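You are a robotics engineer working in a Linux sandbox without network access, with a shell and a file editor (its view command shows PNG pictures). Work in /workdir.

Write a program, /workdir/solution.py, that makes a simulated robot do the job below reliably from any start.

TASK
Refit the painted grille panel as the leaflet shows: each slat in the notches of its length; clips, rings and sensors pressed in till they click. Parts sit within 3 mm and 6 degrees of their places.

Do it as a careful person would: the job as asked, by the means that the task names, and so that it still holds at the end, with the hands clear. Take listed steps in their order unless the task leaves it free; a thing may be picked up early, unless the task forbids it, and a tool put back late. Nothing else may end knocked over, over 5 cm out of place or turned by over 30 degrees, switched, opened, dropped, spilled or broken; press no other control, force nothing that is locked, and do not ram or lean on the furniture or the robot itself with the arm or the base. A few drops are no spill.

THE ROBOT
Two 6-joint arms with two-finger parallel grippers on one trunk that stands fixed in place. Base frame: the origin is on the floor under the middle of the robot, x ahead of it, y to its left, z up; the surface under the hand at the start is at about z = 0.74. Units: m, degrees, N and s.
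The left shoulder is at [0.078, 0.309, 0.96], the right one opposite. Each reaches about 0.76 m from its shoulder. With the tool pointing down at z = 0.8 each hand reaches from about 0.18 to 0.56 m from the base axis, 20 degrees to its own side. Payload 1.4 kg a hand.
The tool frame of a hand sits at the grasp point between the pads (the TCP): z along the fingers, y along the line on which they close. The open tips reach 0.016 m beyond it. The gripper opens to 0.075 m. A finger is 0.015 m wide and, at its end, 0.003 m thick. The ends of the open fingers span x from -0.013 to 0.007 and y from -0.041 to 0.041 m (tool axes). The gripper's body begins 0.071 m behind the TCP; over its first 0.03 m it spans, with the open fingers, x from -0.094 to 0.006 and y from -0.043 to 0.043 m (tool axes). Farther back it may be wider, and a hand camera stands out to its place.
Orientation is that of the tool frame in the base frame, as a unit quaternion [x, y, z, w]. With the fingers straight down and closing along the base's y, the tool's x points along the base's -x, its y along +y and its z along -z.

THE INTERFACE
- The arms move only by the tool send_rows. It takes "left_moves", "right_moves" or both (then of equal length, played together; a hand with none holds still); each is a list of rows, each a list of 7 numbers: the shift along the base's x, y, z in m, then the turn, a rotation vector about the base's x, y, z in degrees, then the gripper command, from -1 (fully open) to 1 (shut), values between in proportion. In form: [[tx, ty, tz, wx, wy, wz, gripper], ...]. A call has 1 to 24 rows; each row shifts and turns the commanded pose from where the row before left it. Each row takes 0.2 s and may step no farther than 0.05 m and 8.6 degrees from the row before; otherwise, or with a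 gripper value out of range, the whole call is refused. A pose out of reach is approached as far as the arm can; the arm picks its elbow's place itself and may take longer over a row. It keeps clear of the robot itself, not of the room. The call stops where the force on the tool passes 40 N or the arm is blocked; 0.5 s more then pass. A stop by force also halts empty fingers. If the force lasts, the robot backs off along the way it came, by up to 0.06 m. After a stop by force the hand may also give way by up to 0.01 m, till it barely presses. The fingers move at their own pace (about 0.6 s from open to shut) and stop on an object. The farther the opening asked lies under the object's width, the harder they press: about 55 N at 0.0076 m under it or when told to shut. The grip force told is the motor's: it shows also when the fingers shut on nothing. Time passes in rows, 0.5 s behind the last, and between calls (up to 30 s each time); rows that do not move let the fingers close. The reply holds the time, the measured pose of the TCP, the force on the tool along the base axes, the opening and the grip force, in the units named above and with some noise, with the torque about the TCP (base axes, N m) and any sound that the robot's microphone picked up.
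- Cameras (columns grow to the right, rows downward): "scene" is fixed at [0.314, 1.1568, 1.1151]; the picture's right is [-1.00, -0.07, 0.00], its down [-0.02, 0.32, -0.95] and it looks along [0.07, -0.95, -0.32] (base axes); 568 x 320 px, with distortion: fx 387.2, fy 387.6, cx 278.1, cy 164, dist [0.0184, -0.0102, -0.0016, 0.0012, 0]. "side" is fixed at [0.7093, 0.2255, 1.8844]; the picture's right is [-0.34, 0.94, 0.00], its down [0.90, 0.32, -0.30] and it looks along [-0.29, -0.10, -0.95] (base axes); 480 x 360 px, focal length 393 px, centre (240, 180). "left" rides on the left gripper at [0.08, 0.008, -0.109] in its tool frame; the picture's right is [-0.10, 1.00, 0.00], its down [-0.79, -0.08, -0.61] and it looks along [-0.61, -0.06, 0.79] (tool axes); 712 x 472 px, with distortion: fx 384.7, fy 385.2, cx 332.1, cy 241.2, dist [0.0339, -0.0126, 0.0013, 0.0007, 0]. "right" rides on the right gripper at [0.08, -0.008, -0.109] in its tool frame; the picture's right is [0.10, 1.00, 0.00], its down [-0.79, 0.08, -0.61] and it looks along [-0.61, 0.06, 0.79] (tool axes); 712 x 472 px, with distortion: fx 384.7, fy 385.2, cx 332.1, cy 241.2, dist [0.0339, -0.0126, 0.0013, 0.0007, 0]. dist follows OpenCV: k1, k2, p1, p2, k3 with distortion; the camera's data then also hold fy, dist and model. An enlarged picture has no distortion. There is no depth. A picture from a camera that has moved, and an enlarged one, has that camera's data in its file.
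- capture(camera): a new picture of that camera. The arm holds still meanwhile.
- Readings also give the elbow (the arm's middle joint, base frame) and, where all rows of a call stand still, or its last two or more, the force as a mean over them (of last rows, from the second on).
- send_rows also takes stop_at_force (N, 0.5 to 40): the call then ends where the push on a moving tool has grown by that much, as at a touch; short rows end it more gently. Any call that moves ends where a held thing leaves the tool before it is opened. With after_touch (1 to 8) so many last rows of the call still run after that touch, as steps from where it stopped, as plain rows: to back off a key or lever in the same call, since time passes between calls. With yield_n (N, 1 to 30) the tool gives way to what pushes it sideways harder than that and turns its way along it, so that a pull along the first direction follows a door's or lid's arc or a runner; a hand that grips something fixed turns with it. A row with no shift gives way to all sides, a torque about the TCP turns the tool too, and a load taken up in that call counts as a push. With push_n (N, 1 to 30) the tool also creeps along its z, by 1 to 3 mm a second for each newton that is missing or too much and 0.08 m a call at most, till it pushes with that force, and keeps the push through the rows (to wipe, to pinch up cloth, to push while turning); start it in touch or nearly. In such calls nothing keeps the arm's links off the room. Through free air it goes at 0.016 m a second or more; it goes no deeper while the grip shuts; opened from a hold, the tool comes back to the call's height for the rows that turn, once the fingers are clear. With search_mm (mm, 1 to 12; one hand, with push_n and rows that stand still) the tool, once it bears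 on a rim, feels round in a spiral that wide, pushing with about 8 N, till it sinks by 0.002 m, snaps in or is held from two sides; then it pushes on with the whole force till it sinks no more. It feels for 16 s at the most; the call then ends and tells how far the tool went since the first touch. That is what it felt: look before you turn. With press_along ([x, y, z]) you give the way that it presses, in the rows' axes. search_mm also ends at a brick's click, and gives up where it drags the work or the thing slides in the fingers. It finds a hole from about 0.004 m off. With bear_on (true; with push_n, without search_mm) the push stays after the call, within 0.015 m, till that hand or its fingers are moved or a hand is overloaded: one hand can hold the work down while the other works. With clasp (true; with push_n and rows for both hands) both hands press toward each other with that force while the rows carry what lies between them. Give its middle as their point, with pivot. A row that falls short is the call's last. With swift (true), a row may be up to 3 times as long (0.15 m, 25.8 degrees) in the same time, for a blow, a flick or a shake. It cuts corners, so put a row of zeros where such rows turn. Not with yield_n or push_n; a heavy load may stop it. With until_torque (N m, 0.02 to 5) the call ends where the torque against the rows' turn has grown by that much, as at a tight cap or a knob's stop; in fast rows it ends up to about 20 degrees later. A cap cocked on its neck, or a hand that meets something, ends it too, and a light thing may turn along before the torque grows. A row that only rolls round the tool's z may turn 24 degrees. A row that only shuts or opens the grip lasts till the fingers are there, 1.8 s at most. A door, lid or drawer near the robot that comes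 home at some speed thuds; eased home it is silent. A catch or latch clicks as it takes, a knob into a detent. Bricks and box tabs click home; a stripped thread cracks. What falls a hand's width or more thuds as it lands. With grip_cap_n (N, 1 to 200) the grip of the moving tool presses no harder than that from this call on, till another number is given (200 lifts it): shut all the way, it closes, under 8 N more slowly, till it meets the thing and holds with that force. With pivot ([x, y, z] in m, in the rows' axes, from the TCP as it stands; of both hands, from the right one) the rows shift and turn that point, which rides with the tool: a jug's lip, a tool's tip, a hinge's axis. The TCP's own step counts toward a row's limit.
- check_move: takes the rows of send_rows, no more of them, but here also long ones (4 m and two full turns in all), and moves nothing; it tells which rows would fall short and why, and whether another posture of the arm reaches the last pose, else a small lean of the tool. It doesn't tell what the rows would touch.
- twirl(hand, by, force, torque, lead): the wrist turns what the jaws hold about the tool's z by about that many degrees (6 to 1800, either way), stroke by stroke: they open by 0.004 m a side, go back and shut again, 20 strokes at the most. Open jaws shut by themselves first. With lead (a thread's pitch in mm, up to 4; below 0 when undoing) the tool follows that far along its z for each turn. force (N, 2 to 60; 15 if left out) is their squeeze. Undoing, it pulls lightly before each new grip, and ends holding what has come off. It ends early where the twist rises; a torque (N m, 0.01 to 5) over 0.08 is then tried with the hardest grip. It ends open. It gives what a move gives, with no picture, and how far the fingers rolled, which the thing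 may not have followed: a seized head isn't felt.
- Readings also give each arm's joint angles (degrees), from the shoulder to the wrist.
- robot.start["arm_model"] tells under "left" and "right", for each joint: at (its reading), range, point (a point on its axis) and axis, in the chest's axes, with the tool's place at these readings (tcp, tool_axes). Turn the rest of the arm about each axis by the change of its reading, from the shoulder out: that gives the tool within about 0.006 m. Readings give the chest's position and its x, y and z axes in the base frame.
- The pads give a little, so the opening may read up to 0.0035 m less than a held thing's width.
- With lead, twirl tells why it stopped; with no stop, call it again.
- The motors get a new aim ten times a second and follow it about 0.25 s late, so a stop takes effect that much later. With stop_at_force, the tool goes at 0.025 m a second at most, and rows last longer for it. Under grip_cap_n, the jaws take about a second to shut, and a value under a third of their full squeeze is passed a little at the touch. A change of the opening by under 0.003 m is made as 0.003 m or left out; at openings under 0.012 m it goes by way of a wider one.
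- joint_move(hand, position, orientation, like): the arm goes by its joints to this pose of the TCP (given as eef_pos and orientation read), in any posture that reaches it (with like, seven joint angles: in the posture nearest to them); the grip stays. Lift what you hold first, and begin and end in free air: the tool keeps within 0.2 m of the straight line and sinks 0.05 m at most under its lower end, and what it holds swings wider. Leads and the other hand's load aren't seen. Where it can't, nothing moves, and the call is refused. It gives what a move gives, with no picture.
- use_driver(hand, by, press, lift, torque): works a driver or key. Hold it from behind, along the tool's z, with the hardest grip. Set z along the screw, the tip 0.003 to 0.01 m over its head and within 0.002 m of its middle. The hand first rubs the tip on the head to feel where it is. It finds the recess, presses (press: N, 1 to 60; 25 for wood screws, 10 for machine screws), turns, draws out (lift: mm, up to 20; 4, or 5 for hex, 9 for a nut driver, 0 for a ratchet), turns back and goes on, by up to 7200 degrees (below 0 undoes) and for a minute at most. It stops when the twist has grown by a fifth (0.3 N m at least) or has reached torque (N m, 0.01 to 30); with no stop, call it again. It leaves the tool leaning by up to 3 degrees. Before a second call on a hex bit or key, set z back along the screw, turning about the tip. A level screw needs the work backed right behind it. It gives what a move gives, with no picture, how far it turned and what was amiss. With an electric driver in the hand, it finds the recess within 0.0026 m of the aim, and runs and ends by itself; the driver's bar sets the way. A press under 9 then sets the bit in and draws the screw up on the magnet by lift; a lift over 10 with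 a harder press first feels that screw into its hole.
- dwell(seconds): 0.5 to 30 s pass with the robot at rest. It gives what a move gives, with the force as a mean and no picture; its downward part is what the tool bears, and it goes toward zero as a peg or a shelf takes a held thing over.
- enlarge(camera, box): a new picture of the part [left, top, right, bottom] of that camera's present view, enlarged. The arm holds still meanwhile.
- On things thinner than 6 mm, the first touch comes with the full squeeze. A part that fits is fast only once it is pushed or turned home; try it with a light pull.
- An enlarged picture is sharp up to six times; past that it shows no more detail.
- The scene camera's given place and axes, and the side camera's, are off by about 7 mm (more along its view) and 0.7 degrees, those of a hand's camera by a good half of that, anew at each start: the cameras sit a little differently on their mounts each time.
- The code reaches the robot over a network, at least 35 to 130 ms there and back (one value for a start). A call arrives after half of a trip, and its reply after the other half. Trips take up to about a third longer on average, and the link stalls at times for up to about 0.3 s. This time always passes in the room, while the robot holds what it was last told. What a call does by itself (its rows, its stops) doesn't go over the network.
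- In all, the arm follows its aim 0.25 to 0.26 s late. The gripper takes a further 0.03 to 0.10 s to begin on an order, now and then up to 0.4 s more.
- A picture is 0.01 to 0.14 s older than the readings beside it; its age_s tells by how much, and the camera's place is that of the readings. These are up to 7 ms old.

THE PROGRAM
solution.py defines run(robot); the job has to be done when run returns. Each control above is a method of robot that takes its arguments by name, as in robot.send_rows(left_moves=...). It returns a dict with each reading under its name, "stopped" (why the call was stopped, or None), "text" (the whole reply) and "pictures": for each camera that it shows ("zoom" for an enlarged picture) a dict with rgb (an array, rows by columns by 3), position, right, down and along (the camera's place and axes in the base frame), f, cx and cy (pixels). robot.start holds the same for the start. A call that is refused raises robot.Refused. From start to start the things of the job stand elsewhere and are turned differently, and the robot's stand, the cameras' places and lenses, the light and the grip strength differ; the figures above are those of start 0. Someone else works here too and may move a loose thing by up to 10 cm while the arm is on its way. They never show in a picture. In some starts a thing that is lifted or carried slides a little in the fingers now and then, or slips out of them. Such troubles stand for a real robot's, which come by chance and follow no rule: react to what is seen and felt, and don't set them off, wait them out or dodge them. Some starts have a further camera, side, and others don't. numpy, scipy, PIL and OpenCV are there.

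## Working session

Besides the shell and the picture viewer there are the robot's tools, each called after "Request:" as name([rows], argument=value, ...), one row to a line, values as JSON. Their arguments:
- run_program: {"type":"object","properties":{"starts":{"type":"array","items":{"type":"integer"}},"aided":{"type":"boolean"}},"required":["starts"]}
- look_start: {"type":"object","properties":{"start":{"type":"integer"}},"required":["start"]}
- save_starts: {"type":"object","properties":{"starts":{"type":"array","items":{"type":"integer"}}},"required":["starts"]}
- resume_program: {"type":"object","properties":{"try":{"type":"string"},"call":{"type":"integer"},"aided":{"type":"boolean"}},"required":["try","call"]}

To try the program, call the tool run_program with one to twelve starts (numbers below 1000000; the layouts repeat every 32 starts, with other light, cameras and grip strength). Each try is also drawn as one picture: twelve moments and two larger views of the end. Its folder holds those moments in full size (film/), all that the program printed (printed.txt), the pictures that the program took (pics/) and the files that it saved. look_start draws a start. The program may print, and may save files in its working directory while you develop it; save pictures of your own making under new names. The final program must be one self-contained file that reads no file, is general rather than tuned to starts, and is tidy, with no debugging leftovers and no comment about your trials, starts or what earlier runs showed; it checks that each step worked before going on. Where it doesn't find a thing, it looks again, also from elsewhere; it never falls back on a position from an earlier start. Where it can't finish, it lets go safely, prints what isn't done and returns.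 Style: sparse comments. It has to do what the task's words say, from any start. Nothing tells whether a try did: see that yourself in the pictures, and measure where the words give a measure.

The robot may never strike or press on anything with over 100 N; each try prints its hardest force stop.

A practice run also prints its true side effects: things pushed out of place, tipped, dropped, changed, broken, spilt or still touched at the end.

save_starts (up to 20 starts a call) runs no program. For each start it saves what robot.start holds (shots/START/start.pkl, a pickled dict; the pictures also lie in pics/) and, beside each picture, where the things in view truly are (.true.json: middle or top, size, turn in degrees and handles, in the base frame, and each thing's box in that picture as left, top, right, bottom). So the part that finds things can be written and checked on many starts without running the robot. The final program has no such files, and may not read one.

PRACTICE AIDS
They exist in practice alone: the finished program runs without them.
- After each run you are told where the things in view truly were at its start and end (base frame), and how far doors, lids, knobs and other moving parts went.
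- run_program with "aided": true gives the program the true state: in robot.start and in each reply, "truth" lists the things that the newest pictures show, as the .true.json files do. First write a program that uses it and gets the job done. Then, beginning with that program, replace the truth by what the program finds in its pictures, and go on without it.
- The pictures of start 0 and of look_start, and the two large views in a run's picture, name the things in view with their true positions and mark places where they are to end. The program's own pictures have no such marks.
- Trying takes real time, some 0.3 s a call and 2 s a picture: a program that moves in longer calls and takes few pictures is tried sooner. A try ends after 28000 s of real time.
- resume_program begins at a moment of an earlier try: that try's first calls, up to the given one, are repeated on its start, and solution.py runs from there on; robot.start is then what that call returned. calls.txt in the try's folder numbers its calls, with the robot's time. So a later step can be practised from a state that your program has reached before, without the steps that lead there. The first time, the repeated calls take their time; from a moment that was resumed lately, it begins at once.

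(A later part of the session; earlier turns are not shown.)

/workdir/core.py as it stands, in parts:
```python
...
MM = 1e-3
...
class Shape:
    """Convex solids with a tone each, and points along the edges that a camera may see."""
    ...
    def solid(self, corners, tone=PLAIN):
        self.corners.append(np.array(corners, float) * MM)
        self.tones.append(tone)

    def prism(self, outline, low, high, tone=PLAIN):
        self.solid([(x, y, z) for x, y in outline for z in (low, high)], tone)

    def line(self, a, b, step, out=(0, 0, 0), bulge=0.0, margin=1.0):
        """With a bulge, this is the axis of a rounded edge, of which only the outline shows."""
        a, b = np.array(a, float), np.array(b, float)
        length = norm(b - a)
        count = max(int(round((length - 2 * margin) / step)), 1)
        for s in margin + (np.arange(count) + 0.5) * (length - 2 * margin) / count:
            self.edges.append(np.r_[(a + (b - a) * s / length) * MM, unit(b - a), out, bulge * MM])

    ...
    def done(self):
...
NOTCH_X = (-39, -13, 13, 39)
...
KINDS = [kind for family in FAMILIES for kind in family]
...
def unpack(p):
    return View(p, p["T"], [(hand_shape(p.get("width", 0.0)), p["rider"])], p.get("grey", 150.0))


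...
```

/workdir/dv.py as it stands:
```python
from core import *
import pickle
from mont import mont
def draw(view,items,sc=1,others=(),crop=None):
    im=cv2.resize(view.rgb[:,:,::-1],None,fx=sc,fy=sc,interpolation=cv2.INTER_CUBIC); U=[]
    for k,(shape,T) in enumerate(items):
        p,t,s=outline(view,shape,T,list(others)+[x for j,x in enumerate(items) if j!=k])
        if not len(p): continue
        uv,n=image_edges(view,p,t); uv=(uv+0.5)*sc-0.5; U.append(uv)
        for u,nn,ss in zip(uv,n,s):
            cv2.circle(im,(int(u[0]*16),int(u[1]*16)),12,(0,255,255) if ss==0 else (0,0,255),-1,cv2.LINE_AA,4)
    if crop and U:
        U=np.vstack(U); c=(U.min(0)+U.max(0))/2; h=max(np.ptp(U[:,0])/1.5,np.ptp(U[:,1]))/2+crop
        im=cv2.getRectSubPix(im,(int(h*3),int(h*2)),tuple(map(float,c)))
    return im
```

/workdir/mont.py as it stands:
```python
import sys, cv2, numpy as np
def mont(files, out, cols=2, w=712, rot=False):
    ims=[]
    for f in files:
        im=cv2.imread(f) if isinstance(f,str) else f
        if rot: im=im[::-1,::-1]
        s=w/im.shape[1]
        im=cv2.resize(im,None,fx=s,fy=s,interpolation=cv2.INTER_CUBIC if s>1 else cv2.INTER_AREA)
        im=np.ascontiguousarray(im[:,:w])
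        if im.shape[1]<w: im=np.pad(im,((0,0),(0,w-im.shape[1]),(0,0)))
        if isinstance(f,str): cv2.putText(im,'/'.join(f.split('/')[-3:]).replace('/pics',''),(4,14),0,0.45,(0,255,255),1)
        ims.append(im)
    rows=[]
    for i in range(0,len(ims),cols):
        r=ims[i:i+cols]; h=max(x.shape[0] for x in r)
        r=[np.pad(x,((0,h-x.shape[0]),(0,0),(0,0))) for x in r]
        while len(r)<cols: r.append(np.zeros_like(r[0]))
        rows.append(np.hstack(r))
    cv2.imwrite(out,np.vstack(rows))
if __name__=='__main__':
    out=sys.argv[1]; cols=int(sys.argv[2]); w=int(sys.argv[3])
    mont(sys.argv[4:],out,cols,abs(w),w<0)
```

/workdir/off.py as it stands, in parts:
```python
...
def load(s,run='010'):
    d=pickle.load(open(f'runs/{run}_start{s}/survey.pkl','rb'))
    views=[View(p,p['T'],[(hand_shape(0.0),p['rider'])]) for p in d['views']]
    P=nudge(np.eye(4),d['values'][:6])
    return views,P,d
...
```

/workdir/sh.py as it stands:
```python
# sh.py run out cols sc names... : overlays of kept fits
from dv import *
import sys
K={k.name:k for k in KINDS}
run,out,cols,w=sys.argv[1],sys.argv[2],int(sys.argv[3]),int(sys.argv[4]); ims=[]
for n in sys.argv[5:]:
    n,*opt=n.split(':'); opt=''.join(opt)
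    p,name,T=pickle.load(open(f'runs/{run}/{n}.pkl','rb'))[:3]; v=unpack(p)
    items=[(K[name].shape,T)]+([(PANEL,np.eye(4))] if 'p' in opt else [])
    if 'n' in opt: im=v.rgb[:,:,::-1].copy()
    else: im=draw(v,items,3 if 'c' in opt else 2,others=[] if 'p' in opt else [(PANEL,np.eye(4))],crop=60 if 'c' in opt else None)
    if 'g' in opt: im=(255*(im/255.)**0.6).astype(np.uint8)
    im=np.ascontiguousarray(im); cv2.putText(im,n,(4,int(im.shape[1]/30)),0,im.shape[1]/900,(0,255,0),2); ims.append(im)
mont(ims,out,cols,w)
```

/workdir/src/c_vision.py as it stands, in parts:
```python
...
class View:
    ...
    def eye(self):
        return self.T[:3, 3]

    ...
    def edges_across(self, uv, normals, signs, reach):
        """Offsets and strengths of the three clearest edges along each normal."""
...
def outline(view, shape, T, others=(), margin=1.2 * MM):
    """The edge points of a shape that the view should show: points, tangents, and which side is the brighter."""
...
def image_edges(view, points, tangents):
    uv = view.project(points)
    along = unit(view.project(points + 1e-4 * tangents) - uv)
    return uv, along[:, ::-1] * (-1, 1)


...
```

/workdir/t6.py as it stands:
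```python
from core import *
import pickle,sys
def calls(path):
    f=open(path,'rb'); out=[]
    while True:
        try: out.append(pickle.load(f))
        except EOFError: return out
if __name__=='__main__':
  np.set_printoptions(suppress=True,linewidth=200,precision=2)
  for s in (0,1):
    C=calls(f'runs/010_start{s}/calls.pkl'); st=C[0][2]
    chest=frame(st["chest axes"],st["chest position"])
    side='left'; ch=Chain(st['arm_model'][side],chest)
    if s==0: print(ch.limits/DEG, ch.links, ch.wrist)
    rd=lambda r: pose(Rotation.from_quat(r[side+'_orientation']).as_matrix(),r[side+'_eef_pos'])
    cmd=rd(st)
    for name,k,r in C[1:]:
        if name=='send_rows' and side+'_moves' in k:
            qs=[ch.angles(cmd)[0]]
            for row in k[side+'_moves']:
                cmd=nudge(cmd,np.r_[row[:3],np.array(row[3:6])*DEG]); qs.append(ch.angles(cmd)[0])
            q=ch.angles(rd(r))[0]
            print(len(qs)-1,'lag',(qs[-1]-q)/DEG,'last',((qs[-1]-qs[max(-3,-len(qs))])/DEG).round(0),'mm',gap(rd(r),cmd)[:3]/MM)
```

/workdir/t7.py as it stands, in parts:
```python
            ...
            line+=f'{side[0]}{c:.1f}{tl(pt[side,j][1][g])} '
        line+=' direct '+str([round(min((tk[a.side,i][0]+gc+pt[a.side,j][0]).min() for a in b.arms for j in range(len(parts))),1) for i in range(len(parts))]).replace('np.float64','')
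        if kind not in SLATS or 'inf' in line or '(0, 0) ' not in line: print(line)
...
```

```bash
cd /workdir && grep -v "travel\|locate\|paint\|settle\|take left\|at part\|lifted\|hover\|near" runs/011_start1/log.txt | sed 's/np.float64//g' | cut -c1-170 | head -130
```

```text
[0 0s] fingers left 0.86 [ 3.6  4.3 -6. ]
[1 1s] fingers right 0.87 [-2.   0.5  7. ]
[52 92s] stock [('long slat', 0.98, -216.0, -170.0, -19.0), ('short slat', 0.93, -217.0, 95.0, -19.0), ('longest slat', 0.93, -149.0, 99.0, -20.0), ('shortest slat', (0.8
[54 106s] identify [('long slat', 0.85, (1.0)), ('longest slat', 0.75, (1.0)), ('short slat', 0.74, (1.0)), ('shortest slat', 0.73, (1.0))]
[54 106s] PLAN long slat 0.2 left 0
[57 114s] spot long slat 0.65 (0.72, (0.9), 29) moved [ 0.5  1.9 -2.5] rise -4.7
[63 120s] gripped 9.5
[65 121s] hold 0.99 20 [-2.78  0.32  0.21  0.14 -0.22 -0.37] width 9.5
[65 121s] put 0.0 (5, 0, -90)
[67 125s] hold 0.82 13 [ 0.6   0.04 -0.04 -0.07  0.25  0.16] width 9.5
[67 125s] present [ 0.31 -1.63  4.53 -0.5   0.37  0.07]
[71 127s] hold 0.7 12 [-0.66 -0.03 -0.05  0.16 -0.14 -0.11] width 9.5
[71 127s] present [ 0.87  0.77 -0.16  0.19 -0.31  0.06]
[75 130s] hold 0.68 13 [ 1.94 -0.11  0.3   0.15 -0.21 -0.07] width 9.5
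[75 130s] present [ 0.73 -2.48  1.82  0.19 -0.27 -0.  ]
[83 136s]    cmd 10 None [ 0.8 -0.7  9.9 -0.   0.1 -0.1] F [-2.9  1.3 -0.2] w 9.5 []
[84 137s]    cmd 7 None [-0.3 -0.6  6.8 -0.   0.3 -0.2] F [ 1.9 -0.4  0.4] w 9.5 []
[85 138s]    cmd 4 None [ 0.4 -0.7  4.7 -0.   0.1 -0.2] F [-0.1 -0.6  0. ] w 9.5 []
[86 138s]    cmd 1 None [-0.1 -0.1  1.  -0.2  0.2 -0.1] F [ 0.1 -0.6  1.1] w 9.5 []
[87 139s]    cmd -2 None [ 0.4 -0.  -1.3 -0.2  0.2 -0.1] F [ 3.  -0.9 -0.6] w 9.5 []
[88 140s]    cmd -5 None [-0.3 -0.3 -4.6 -0.   0.1 -0.1] F [-4.3  0.8  2.7] w 9.5 []
[89 141s]    open [ 0.4 -0.9 -4.9 -0.1  0.1 -0.2] F [-2.8  1.2  0. ] w 14.3 []
[91 142s] SEATED long slat 0.86 15 [ 0.7 -0.5  0.1  0.4 -0.  -0.2]
[93 147s] identify [('long slat', (0.56), (1.0)), ('short slat', (0.53), (1.0)), ('shortest slat', (0.46), (1.0)), ('longest slat', (0.06), (1.0))]
[95 149s] identify [('short slat', 0.78, (1.0)), ('long slat', (0.7), (1.0)), ('shortest slat', 0.65, (1.0)), ('longest slat', (0.54), (1.0))]
[95 149s] PLAN short slat 0.4 left 0
[97 153s] spot short slat 0.75 (0.76, (0.99), 26) moved [ 0.3 -0.3 -0.2] rise -3.8
[101 157s] gripped 9.5
[103 158s] hold 0.35 18 [1.62 0.38 0.44 0.16 0.14 0.18] width 0.0
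[103 158s] put 0.2 (0, 0, -90)
[105 162s] hold 0.62 9 [ 1.8  -0.3   0.16 -0.12 -0.48  0.03] width 0.0
[105 162s] present [-2.11 -2.05 -0.19  0.59  0.57  0.17]
[109 164s] hold 0.33 11 [1.46 0.38 0.42 0.06 0.1  0.25] width 0.0
[109 164s] present [ 0.35 -1.71  0.1  -0.05 -0.14  0.31]
[113 167s] hold 0.31 11 [2.05 0.24 0.33 0.02 0.23 0.23] width 0.0
[113 167s] present [ 1.1  -1.45  0.56 -0.42 -0.37  0.47]
[121 174s]    cmd 10 None [ 0.1 -0.5 11.2  0.1  0.2 -0.3] F [ 0.7 -0.6  0.4] w 0.0 []
[122 174s]    cmd 7 None [-1.3  0.   7.   0.2  0.5 -0.1] F [-1.4  0.9  0.3] w 0.0 []
[123 175s]    cmd 4 None [-1.2  0.5  5.3  0.2  0.3 -0.1] F [ 0.7 -0.3  0.3] w 0.0 []
[124 176s]    cmd 1 None [-0.8 -0.1  2.4  0.2  0.3 -0.1] F [0.2 0.5 0.7] w 0.0 []
[125 177s]    cmd -2 None [-0.8 -0.1 -1.9  0.2  0.3 -0.1] F [ 1.1 -0.4 -0.1] w 0.0 []
[126 178s]    cmd -5 None [-0.6  0.8 -5.   0.1  0.4 -0. ] F [-3.4  1.5  0.9] w 0.0 []
[127 179s]    open [-0.8 -0.2 -5.7  0.2  0.3 -0.1] F [ 0.6 -1.6  0.2] w 14.1 []
[129 180s] SEATED short slat 0.43 21 [-1.1 -0.2  0.2  0.1  0.9 -0.1]
[131 183s] identify [('longest slat', 0.84, (1.0)), ('long slat', 0.72, (1.0)), ('short slat', 0.67, (1.0)), ('shortest slat', 0.67, (1.0))]
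[131 183s] PLAN longest slat 1.7 left 0
[133 187s] spot longest slat 0.81 (0.81, 1.0, 32) moved [0.6 0.4 0.2] rise -3.3
[137 192s] gripped 9.5
[139 193s] hold 0.89 21 [-1.72  0.53  1.45 -0.16  1.   -0.22] width 9.5
[139 193s] put 1.2 (19, 0, -90)
[141 196s] hold 0.72 11 [ 0.94  0.19  0.47  0.1  -0.22 -0.27] width 9.5
[141 196s] present [ 0.79 -0.92 -1.46  0.08  0.27 -0.12]
[145 198s] hold 0.66 12 [-0.01  0.    0.   -0.03  0.04 -0.04] width 9.5
[145 198s] present [-0.06 -1.19  2.13 -0.18 -0.06 -0.24]
[149 201s] hold 0.72 11 [ 0.03 -0.02  0.01 -0.03 -0.07  0.02] width 9.5
[149 201s] present [ 1.95 -0.77  1.37  0.14 -0.51  0.08]
[157 207s]    cmd 10 None [ 0.2 -1.3  9.1 -0.2  0.1 -0. ] F [ 1.9 -0.5  2.5] w 9.5 []
[158 208s]    cmd 7 None [ 0.5 -0.9  7.5 -0.2  0.1 -0. ] F [1.3 0.2 2.2] w 9.5 []
[159 209s]    cmd 4 None [ 0.7 -0.   2.2  0.2 -0.3  0.2] F [ 2.5 -0.9  0.3] w 9.5 []
[160 210s]    cmd 1 None [ 1.   1.   0.5  0.3 -0.2  0.3] F [ 2.2 -1.   0.3] w 9.5 []
[161 210s]    cmd -2 None [ 0.7  0.6 -1.6  0.4 -0.1  0.2] F [ 1.9 -0.3  3. ] w 9.5 []
[162 211s]    cmd -5 None [ 0.6 -0.2 -3.2  0.2 -0.1  0.2] F [-2.6 -0.3  5.1] w 9.5 []
[163 212s]    relax [ 0.7  0.  -2.7  0.2 -0.3  0.3] F [ 4.8 -1.3  5.1] w 9.5 []
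[164 213s]    open [-0.5  0.3 -4.1  0.1 -0.1  0.2] F [ 3.6 -1.   0.1] w 14.3 []
[166 214s] SEATED longest slat 0.86 15 [ 0.3 -0.2  0.1  0.3  0.  -0.3]
[168 218s] identify [('shortest slat', (0.52), (1.0)), ('short slat', (0.48), (1.0)), ('long slat', (0.41), (1.0)), ('longest slat', (0.05), (1.0))]
[171 225s] identify [('shortest slat', 0.93, (1.0)), ('short slat', 0.73, (1.0)), ('long slat', 0.7, (1.0)), ('longest slat', 0.66, (1.0))]
[171 225s] PLAN shortest slat 1.4 left 0
[173 230s] spot shortest slat 0.8 (0.8, 1.0, 36) moved [ 0.2  0.1 -0.4] rise -3.5
[178 235s] gripped 9.5
[180 236s] hold 0.98 18 [ 0.48  0.51  1.51  0.43 -0.64 -0.49] width 9.5
[180 236s] put 1.2 (-1, 0, -90)
[182 238s] hold 0.75 11 [-1.07 -0.05 -0.23  0.16 -0.02 -0.  ] width 9.5
[182 238s] present [ 1.11  0.88 -4.21  0.58 -0.27  0.06]
[186 241s] hold 0.72 11 [ 0.01  0.02 -0.01  0.13  0.02  0.  ] width 9.5
[186 241s] present [ 0.4   0.03  0.77 -0.18 -0.33  0.14]
[191 245s]    cmd 10 None [ 1.1 -0.1 11.   0.1 -0.1 -0.2] F [-1.5  0.4 -0.1] w 9.5 []
[192 246s]    cmd 7 None [ 1.3 -0.2  8.3  0.1 -0.1 -0.2] F [0.8 0.7 0.4] w 9.5 []
[193 247s]    cmd 4 None [ 1.1 -0.4  5.7  0.1 -0.1 -0.2] F [-0.2 -0.1  0.4] w 9.5 []
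[194 248s]    cmd 1 None [ 1.1 -0.5  2.4  0.1 -0.1  0.1] F [0.  1.1 1. ] w 9.5 []
[195 248s]    cmd -2 None [ 1.  -0.7 -1.5  0.1 -0.1  0.1] F [-0.8  0.3  2.9] w 9.5 []
[196 249s]    cmd -5 None [ 1.1 -0.9 -2.6 -0.3 -0.2  0.1] F [ 4.5 -2.5  3.9] w 9.5 []
[197 250s]    relax [ 1.  -0.9 -2.5 -0.1 -0.1  0.1] F [-3.8  1.1  0.1] w 9.5 []
[198 251s]    open [ 0.7 -0.1 -3.7 -0.3 -0.1  0.2] F [ 1.2 -0.3 -0.8] w 14.5 []
[200 252s] SEATED shortest slat 0.85 42 [-1.  -1.7 -4.  -3.9  3.3  0.2]
[200 252s] PLAN side trim 2.0 right 1
[200 252s] take right side trim cost 2.0 tilt (30, 0, 11) miss [ 250.7  282.4 -195.1   -8.   -22.5   61.9]
[203 262s] spot side trim 0.85 (0.85, 1.0, 131) moved [ 1.1  2.  -0.3] rise -2.5
[203 262s] take right side trim cost 2.0 tilt (30, 0, 11) miss [ 2.5  0.6 -2.2 -0.1 -0.  -0.4]
[208 267s] gripped 16.7
[210 268s] hold 0.8 61 [-0.73  1.36  0.26 -0.28 -0.23  0.22] width 16.7
[210 268s] put 4.4 (30, 4, -16)
[212 270s] hold 0.86 58 [ 0.5  -0.04 -1.14  0.03  0.3  -0.22] width 16.7
[212 270s] present [ 1.43  1.59 -3.58  0.49 -0.44 -0.52]
[216 273s] hold 0.82 59 [ 0.03  0.07 -0.05  0.28  0.1  -0.28] width 16.7
[216 273s] present [ 0.36  0.17  1.49  0.18 -0.18 -0.07]
[220 276s] hold 0.82 60 [-0.03  0.02  0.04  0.18 -0.05 -0.06] width 16.7
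[220 276s] present [ 0.42  0.12 -0.29  0.04  0.2  -0.19]
[225 280s]    cmd 5 None [-0.1 -1.2  4.7  0.2  0.2 -0.1] F [ 0.  -0.2  0.6] w 16.7 []
[226 280s]    cmd 2 None [ 0.  -1.   2.3  0.2  0.2 -0.1] F [0.3 1.4 0.7] w 16.7 []
[227 281s]    cmd -1 None [ 0.8 -1.1  0.2  0.2 -0.  -0.2] F [-2.8 -1.6  2.7] w 16.7 []
[228 282s]    cmd -4 None [ 0.6 -1.3 -0.3  0.2 -0.  -0.1] F [-2.1 -0.5  6.4] w 16.7 []
[229 283s]    relax [ 0.6 -1.   0.3  0.3 -0.  -0.1] F [-1.3  0.3  4.7] w 16.7 []
[230 284s]    open [ 0.6 -0.9  0.3  0.3 -0.  -0.1] F [-0.2  0.6  1. ] w 21.8 []
[232 285s] SEATED side trim 0.87 99 [ 1.7 -1.2 -1.2 -3.   1.1 -0.1]
[232 285s] PLAN side trim 2.0 left 0
[235 293s] spot side trim 0.82 (0.82, 1.0, 105) moved [ 4.2  4.2 -1.6] rise -5.0
[239 297s] gripped 20.7
[241 298s] hold 0.7 65 [-0.04 -0.11 -1.83 -0.56 -0.57 -0.8 ] width 20.7
[241 298s] put 5.2 (30, 0, 13)
[243 301s] hold 0.76 64 [-0.22  0.16 -0.48  0.46 -0.55 -0.38] width 20.7
[243 301s] present [ 1.45  2.33  2.5   0.42  0.22 -0.08]
[246 303s] hold 0.84 64 [ 0.13  0.1  -0.31  0.3   0.08 -0.1 ] width 20.7
[246 303s] present [ 0.41 -1.15  0.21  0.45 -0.13  0.27]
[250 306s] hold 0.81 64 [-0.05  0.09  0.07  0.26 -0.01 -0.21] width 20.7
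[250 306s] present [-0.7   0.49 -0.7   0.31  0.19  0.09]
[258 312s]    cmd 5 None [ 0.4 -0.4  6.2 -0.2 -0.2 -0.1] F [-1.7  0.5 -0.3] w 20.7 []
[259 313s]    cmd 2 None [ 1.7 -0.2  4.8 -0.2 -0.5  0. ] F [-0.2  0.7  3.9] w 20.7 []
[260 314s]    cmd -1 None [ 1.6  0.   4.1 -0.2 -0.5  0. ] F [-2.9  0.4  9.2] w 20.7 []
[261 315s]    cmd -4 None [ 3.3 -0.1  0.2  0.1 -0.8  0.1] F [-0.7  0.5  5.1] w 20.7 []
[262 315s]    relax [ 3.5 -0.3  1.3 -0.  -0.9  0.1] F [ 1.2  0.  -0.1] w 20.7 []
[263 317s]    open [ 0.6  0.2 -0.5  0.1 -0.4  0.3] F [ 0.4 -0.1 -0.1] w 22.0 []
[265 318s] SEATED side trim 0.29 100 [ 0.7 -0.6  1.1 -0.7  0.3 -0.8]
[265 318s] PLAN push clip 4.1 left 0
[267 323s] spot push clip 0.94 (0.94, 1.0, 47) moved [-2.3 -1.9 -1.6] rise -1.4
[272 328s] gripped 17.4
[274 330s] hold 0.84 23 [-0.88  0.79 -0.06 -0.02  0.01 -0.07] width 17.4
[274 330s] put inf (-48, 0, 180)
[274 330s] TROUBLE the seat can't be reached with this hold
[274 330s] Traceback (most recent call last):
```

```bash
cd /workdir && cat > calls.py <<'EOF'
from t6 import *
run,a,b=sys.argv[1],int(sys.argv[2]),int(sys.argv[3])
C=calls(f'runs/{run}/calls.pkl'); off=int(sys.argv[4]) if len(sys.argv)>4 else 0
for n,(name,k,r) in enumerate(C):
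    if a<=n+off<=b:
        side='left' if 'left_moves' in k else 'right' if 'right_moves' in k else None
        if not side: print(n+off,name,k,r.get('text','')[:100] if name!='capture' else ''); continue
        rows=np.array(k[side+'_moves']); extra={a:b for a,b in r.items() if not a.startswith(('left','right','chest')) and a not in('text','pictures','truth')}
        print(n+off,side[0],len(rows),(rows[:,:3].sum(0)*1000).round(1),round(rows[-1,6],2),{a:b for a,b in k.items() if 'moves' not in a},r[side+'_eef_pos'],'F',r[side+'_contact_force'],'w',r[side+'_gripper_width'],r[side+'_grip_force'],extra)
EOF
python3 calls.py 011_start1 100 105; grep -n "hold 0.35" -B6 runs/011_start1/log.txt | cut -c1-150; ls runs/011_start1/pics | sed -n 1,200p | grep png | tr '\n' ' ' | cut -c1-900
```

```text
100 l 4 [ -0.6   0.7 -31.7] 0.41 {} [0.3108, 0.2381, 0.76] F [-0.5, 0.3, 0.9] w 0.022 0.1 {'stopped': None, 'time': 156.2}
101 l 1 [0. 0. 0.] 1.0 {} [0.3108, 0.238, 0.7598] F [0.3, 0.2, 0.2] w 0.0095 54.4 {'stopped': None, 'time': 157.1}
102 l 3 [ 0.2 -0.1 20.1] 1.0 {} [0.3103, 0.2384, 0.7791] F [0.7, -0.2, -1.2] w 0.0 42.0 {'stopped': 'stopped in row 3 (left hand): the held thing left the tool; the commanded pose is now the measured one', 'time': 158.4, 'stopped in row 3 (left hand)': 'the held thing left the tool; the commanded pose is now the measured one'}
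103 capture {'camera': 'left'} 
104 l 10 [207.7 -95.5  20.3] 1.0 {} [0.5186, 0.1415, 0.8002] F [-1.2, 0.5, 1.2] w 0.0 41.6 {'stopped': None, 'time': 161.5}
105 capture {'camera': 'left'} 
104-[97 153s] spot short slat 0.75 (0.76, np.float64(0.99), 26) moved [ 0.3 -0.3 -0.2] rise -3.8
105-[97 153s] take left short slat cost 0.6 tilt (0, 0, -89) miss [ 3.6 -1.7  0.4 -0.1 -0.4  0.8]
106-[100 156s] at part [ 0.3 -0.4 -0.7  0.2  0.2 -0. ]
107-[101 157s] gripped 9.5
108-[102 158s] lifted stopped in row 3 (left hand): the held thing left the tool; the commanded pose is now the measured one 0.0
109-[103 158s] locate left doubt 2.9 score 0.98 73 off [-0.68 -0.16 -3.37  0.06  0.08 -0.05]
110:[103 158s] hold 0.35 18 [1.62 0.38 0.44 0.16 0.14 0.18] width 0.0
000_left.png 000_right.png 000_scene.png 000_side.png 006_left.png 009_left.png 013_left.png 016_left.png 018_left.png 021_left.png 023_left.png 026_left.png 028_left.png 031_left.png 033_left.png 036_left.png 038_left.png 042_right.png 046_right.png 049_right.png 051_right.png 054_right.png 056_right.png 058_right.png 061_right.png 063_right.png 066_right.png 069_right.png 073_left.png 082_left.png 084_left.png 088_left.png 093_left.png 110_left.png 113_left.png 115_left.png 117_left.png 124_left.png 126_left.png 131_left.png 135_left.png 152_left.png 155_left.png 157_left.png 163_left.png 166_left.png 170_left.png 174_left.png 192_left.png 195_left.png 198_left.png 200_left.png 208_left.png 210_left.png 214_left.png 229_left.png 233_right.png 240_right.png 242_right.png 247_right.png 251_right.png 263_right.png 267_left.png 273_left.png 275_left.png 278_left.png 283_left.png 298_left.p
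```

```bash
cd /workdir && python3 sh.py 011_start0 tmp/a.png 3 640 spot162:cg hold169:cg hold179:cg seat224:cg spot227:cg hold233:cg
```

```text
(no output)
```

View /workdir/tmp/a.png

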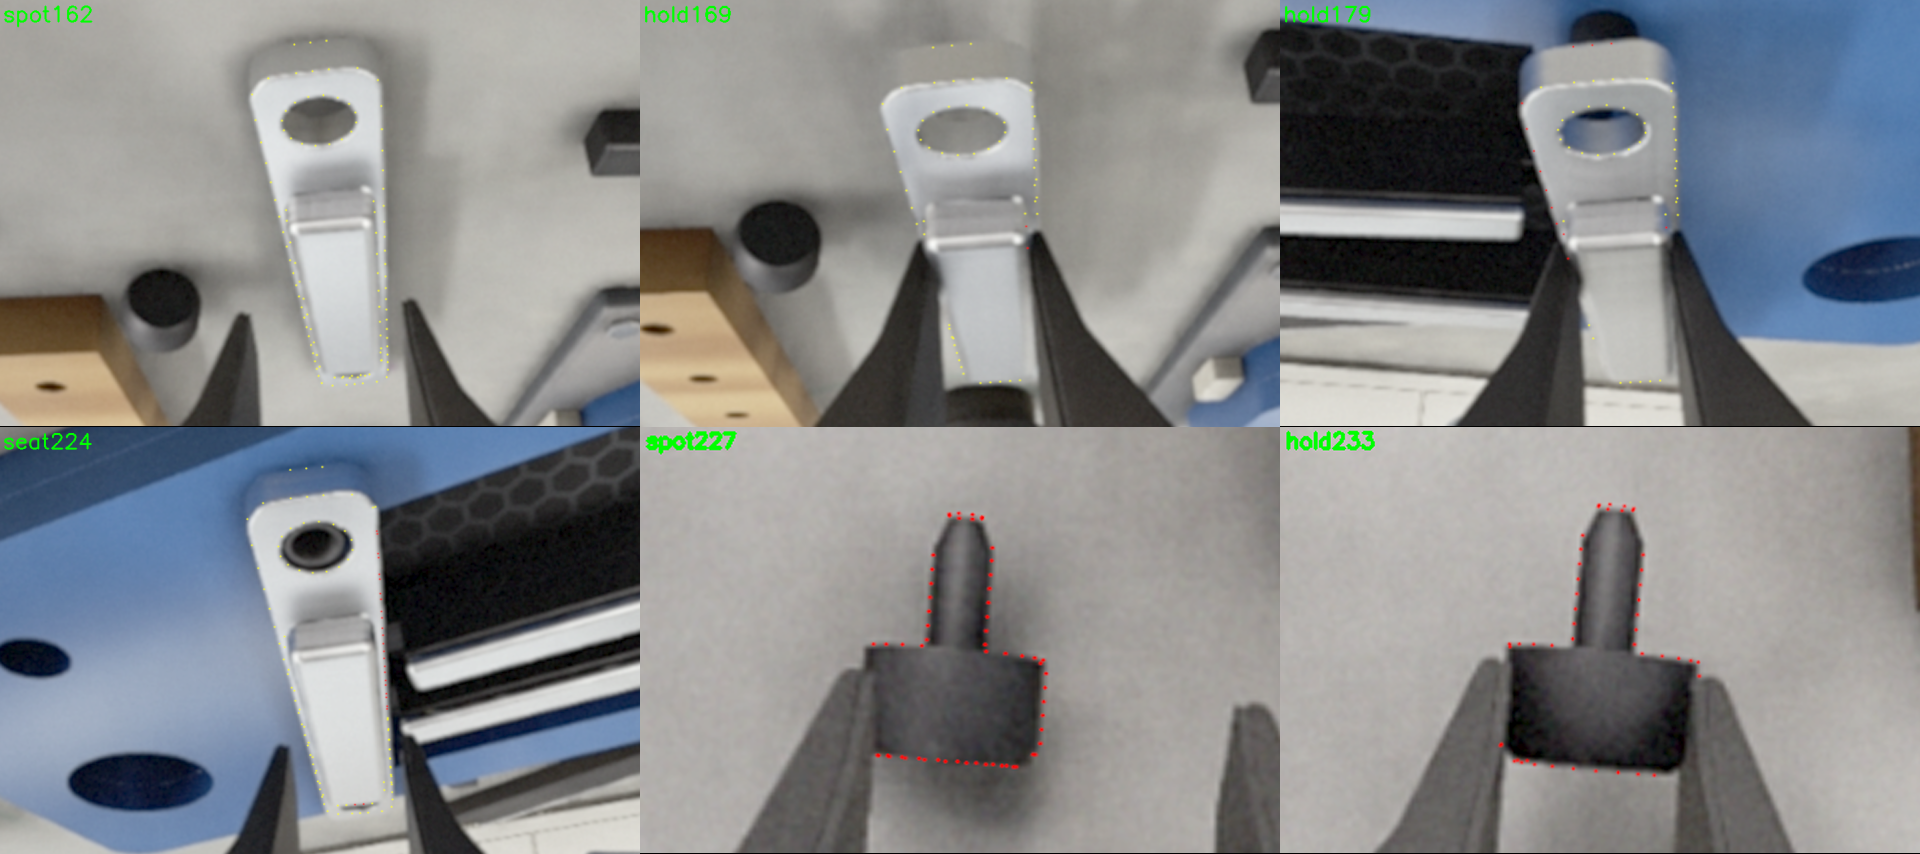

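```bash
cd /workdir && cat > t10.py <<'EOF'
from dv import *
import glob,re
K={k.name:k for k in KINDS}
V=[]
for run in('011_start0','011_start1'):
    log=open(f'runs/{run}/log.txt').read()
    good={int(m[0]) for m in re.findall(r'\[(\d+) \d+s\] locate \w+ doubt \S+ score (0\.[89]\d*) (\d+)',log) if int(m[2])>60}
    for f in glob.glob(f'runs/{run}/*.pkl'):
        m=re.search(r'(spot|hold|seat)(\d+)',f)
        if m and int(m[2]) in good:
            p,name,T=pickle.load(open(f,'rb')); V.append((m[1],unpack(p),K[name],T,f))
print(len(V))
def scan(make,vals,views,others=()):
    out=[]
    for x in vals:
        s=Shape(); make(s,x); s.solid([(900+a,b,c) for a in(0,1) for b in(0,1) for c in(0,1)]); s.done(); tot=[]
        for v,T in views:
            p,t,sg=outline(v,s,T,others,0.01*MM)
            if len(p):
                uv,n=image_edges(v,p,t); o,st=v.edges_across(uv,n,sg,3); tot+=list(((st**2/(st**2+9))*np.exp(-o**2/.5)).max(1))
        out.append((x,round(float(np.mean(tot)),2),len(tot)))
    print([(round(float(a),1),b) for a,b,c in out],out[0][2])
top=Shape(); top.prism([(x,y) for x in(74.5,-74.5) for y in(200,-200)],-19,-.3); top.done()
def low(s,z):
    for x in(75,-75): s.line((x,-170,z),(x,170,z),10)
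scan(low,np.arange(-27,-19,.5),[(v,np.eye(4)) for _,v,*_ in V],[(top,np.eye(4))])
def notch(s,e):
    for side in(1,-1):
        for x in NOTCH_X: s.line((x-5,side*(e+x/4),0),(x+5,side*(e+x/4),0),2)
scan(notch,np.arange(110,112,.2),[(v,np.eye(4)) for _,v,*_ in V])
def wall(s,w):
    for side in(1,-1):
        for x in NOTCH_X:
            for d in(w,-w): s.line((x+d,side*(101+x/4),0),(x+d,side*(110+x/4),0),2)
scan(wall,np.arange(5.2,6.6,.15),[(v,np.eye(4)) for _,v,*_ in V])
EOF
python3 t10.py; python3 - <<'EOF'
import sys; sys.path.insert(0,'/workdir')
from dv import *
import glob
log,_=pickle.load(open('/workdir/runs/007_start0/log.pkl','rb'))
print([(i,p['tag']) for i,p in enumerate(log)])
EOF
```

```text
58
[(-27.0, 0.1), (-26.5, 0.1), (-26.0, 0.12), (-25.5, 0.12), (-25.0, 0.11), (-24.5, 0.13), (-24.0, 0.12), (-23.5, 0.12), (-23.0, 0.1), (-22.5, 0.25), (-22.0, 0.77), (-21.5, 0.36), (-21.0, 0.11), (-20.5, 0.09), (-20.0, 0.09), (-19.5, 0.09)] 303
[(110.0, 0.14), (110.2, 0.17), (110.4, 0.23), (110.6, 0.42), (110.8, 0.62), (111.0, 0.39), (111.2, 0.22), (111.4, 0.18), (111.6, 0.17), (111.8, 0.16)] 788
[(5.2, 0.17), (5.4, 0.24), (5.5, 0.4), (5.7, 0.58), (5.8, 0.59), (6.0, 0.41), (6.1, 0.25), (6.3, 0.18), (6.4, 0.15), (6.6, 0.14)] 1607
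[(0, 'grip'), (1, 'gripzoom'), (2, 'grip'), (3, 'gripzoom'), (4, 'grip'), (5, 'gripzoom'), (6, 'grip'), (7, 'gripzoom'), (8, 'grip'), (9, 'gripzoom'), (10, 'grip'), (11, 'gripzoom'), (12, 'grip'), (13, 'gripzoom'), (14, 'grip'), (15, 'gripzoom'), (16, 'grip'), (17, 'gripzoom'), (18, 'grip'), (19, 'gripzoom'), (20, 'ring_full'), (21, 'ring'), (22, 'sensor_full'), (23, 'sensor'), (24, 'trim_full'), (25, 'trim'), (26, 'slatend_full'), (27, 'slatend'), (28, 'boss_full'), (29, 'boss'), (30, 'clip_full'), (31, 'clip'), (32, 'block_full'), (33, 'block'), (34, 'ring_full'), (35, 'ring'), (36, 'sensor_full'), (37, 'sensor'), (38, 'fog_full'), (39, 'fog'), (40, 'trim_full'), (41, 'trim'), (42, 'slatend_full'), (43, 'slatend'), (44, 'boss_full'), (45, 'boss'), (46, 'clip_full'), (47, 'clip'), (48, 'block_full'), (49, 'block'), (50, 'notch_full'), (51, 'notch'), (52, 'notch_full'), (53, 'notch'), (54, 'hand_full'), (55, 'hand'), (56, 'fingers_full'), (57, 'fingers'), (58, 'hand_full'), (59, 'hand'), (60, 'fingers_full'), (61, 'fingers'), (62, 'hand_full'), (63, 'hand'), (64, 'fingers_full'), (65, 'fingers'), (66, 'fingers_full'), (67, 'fingers')]
```

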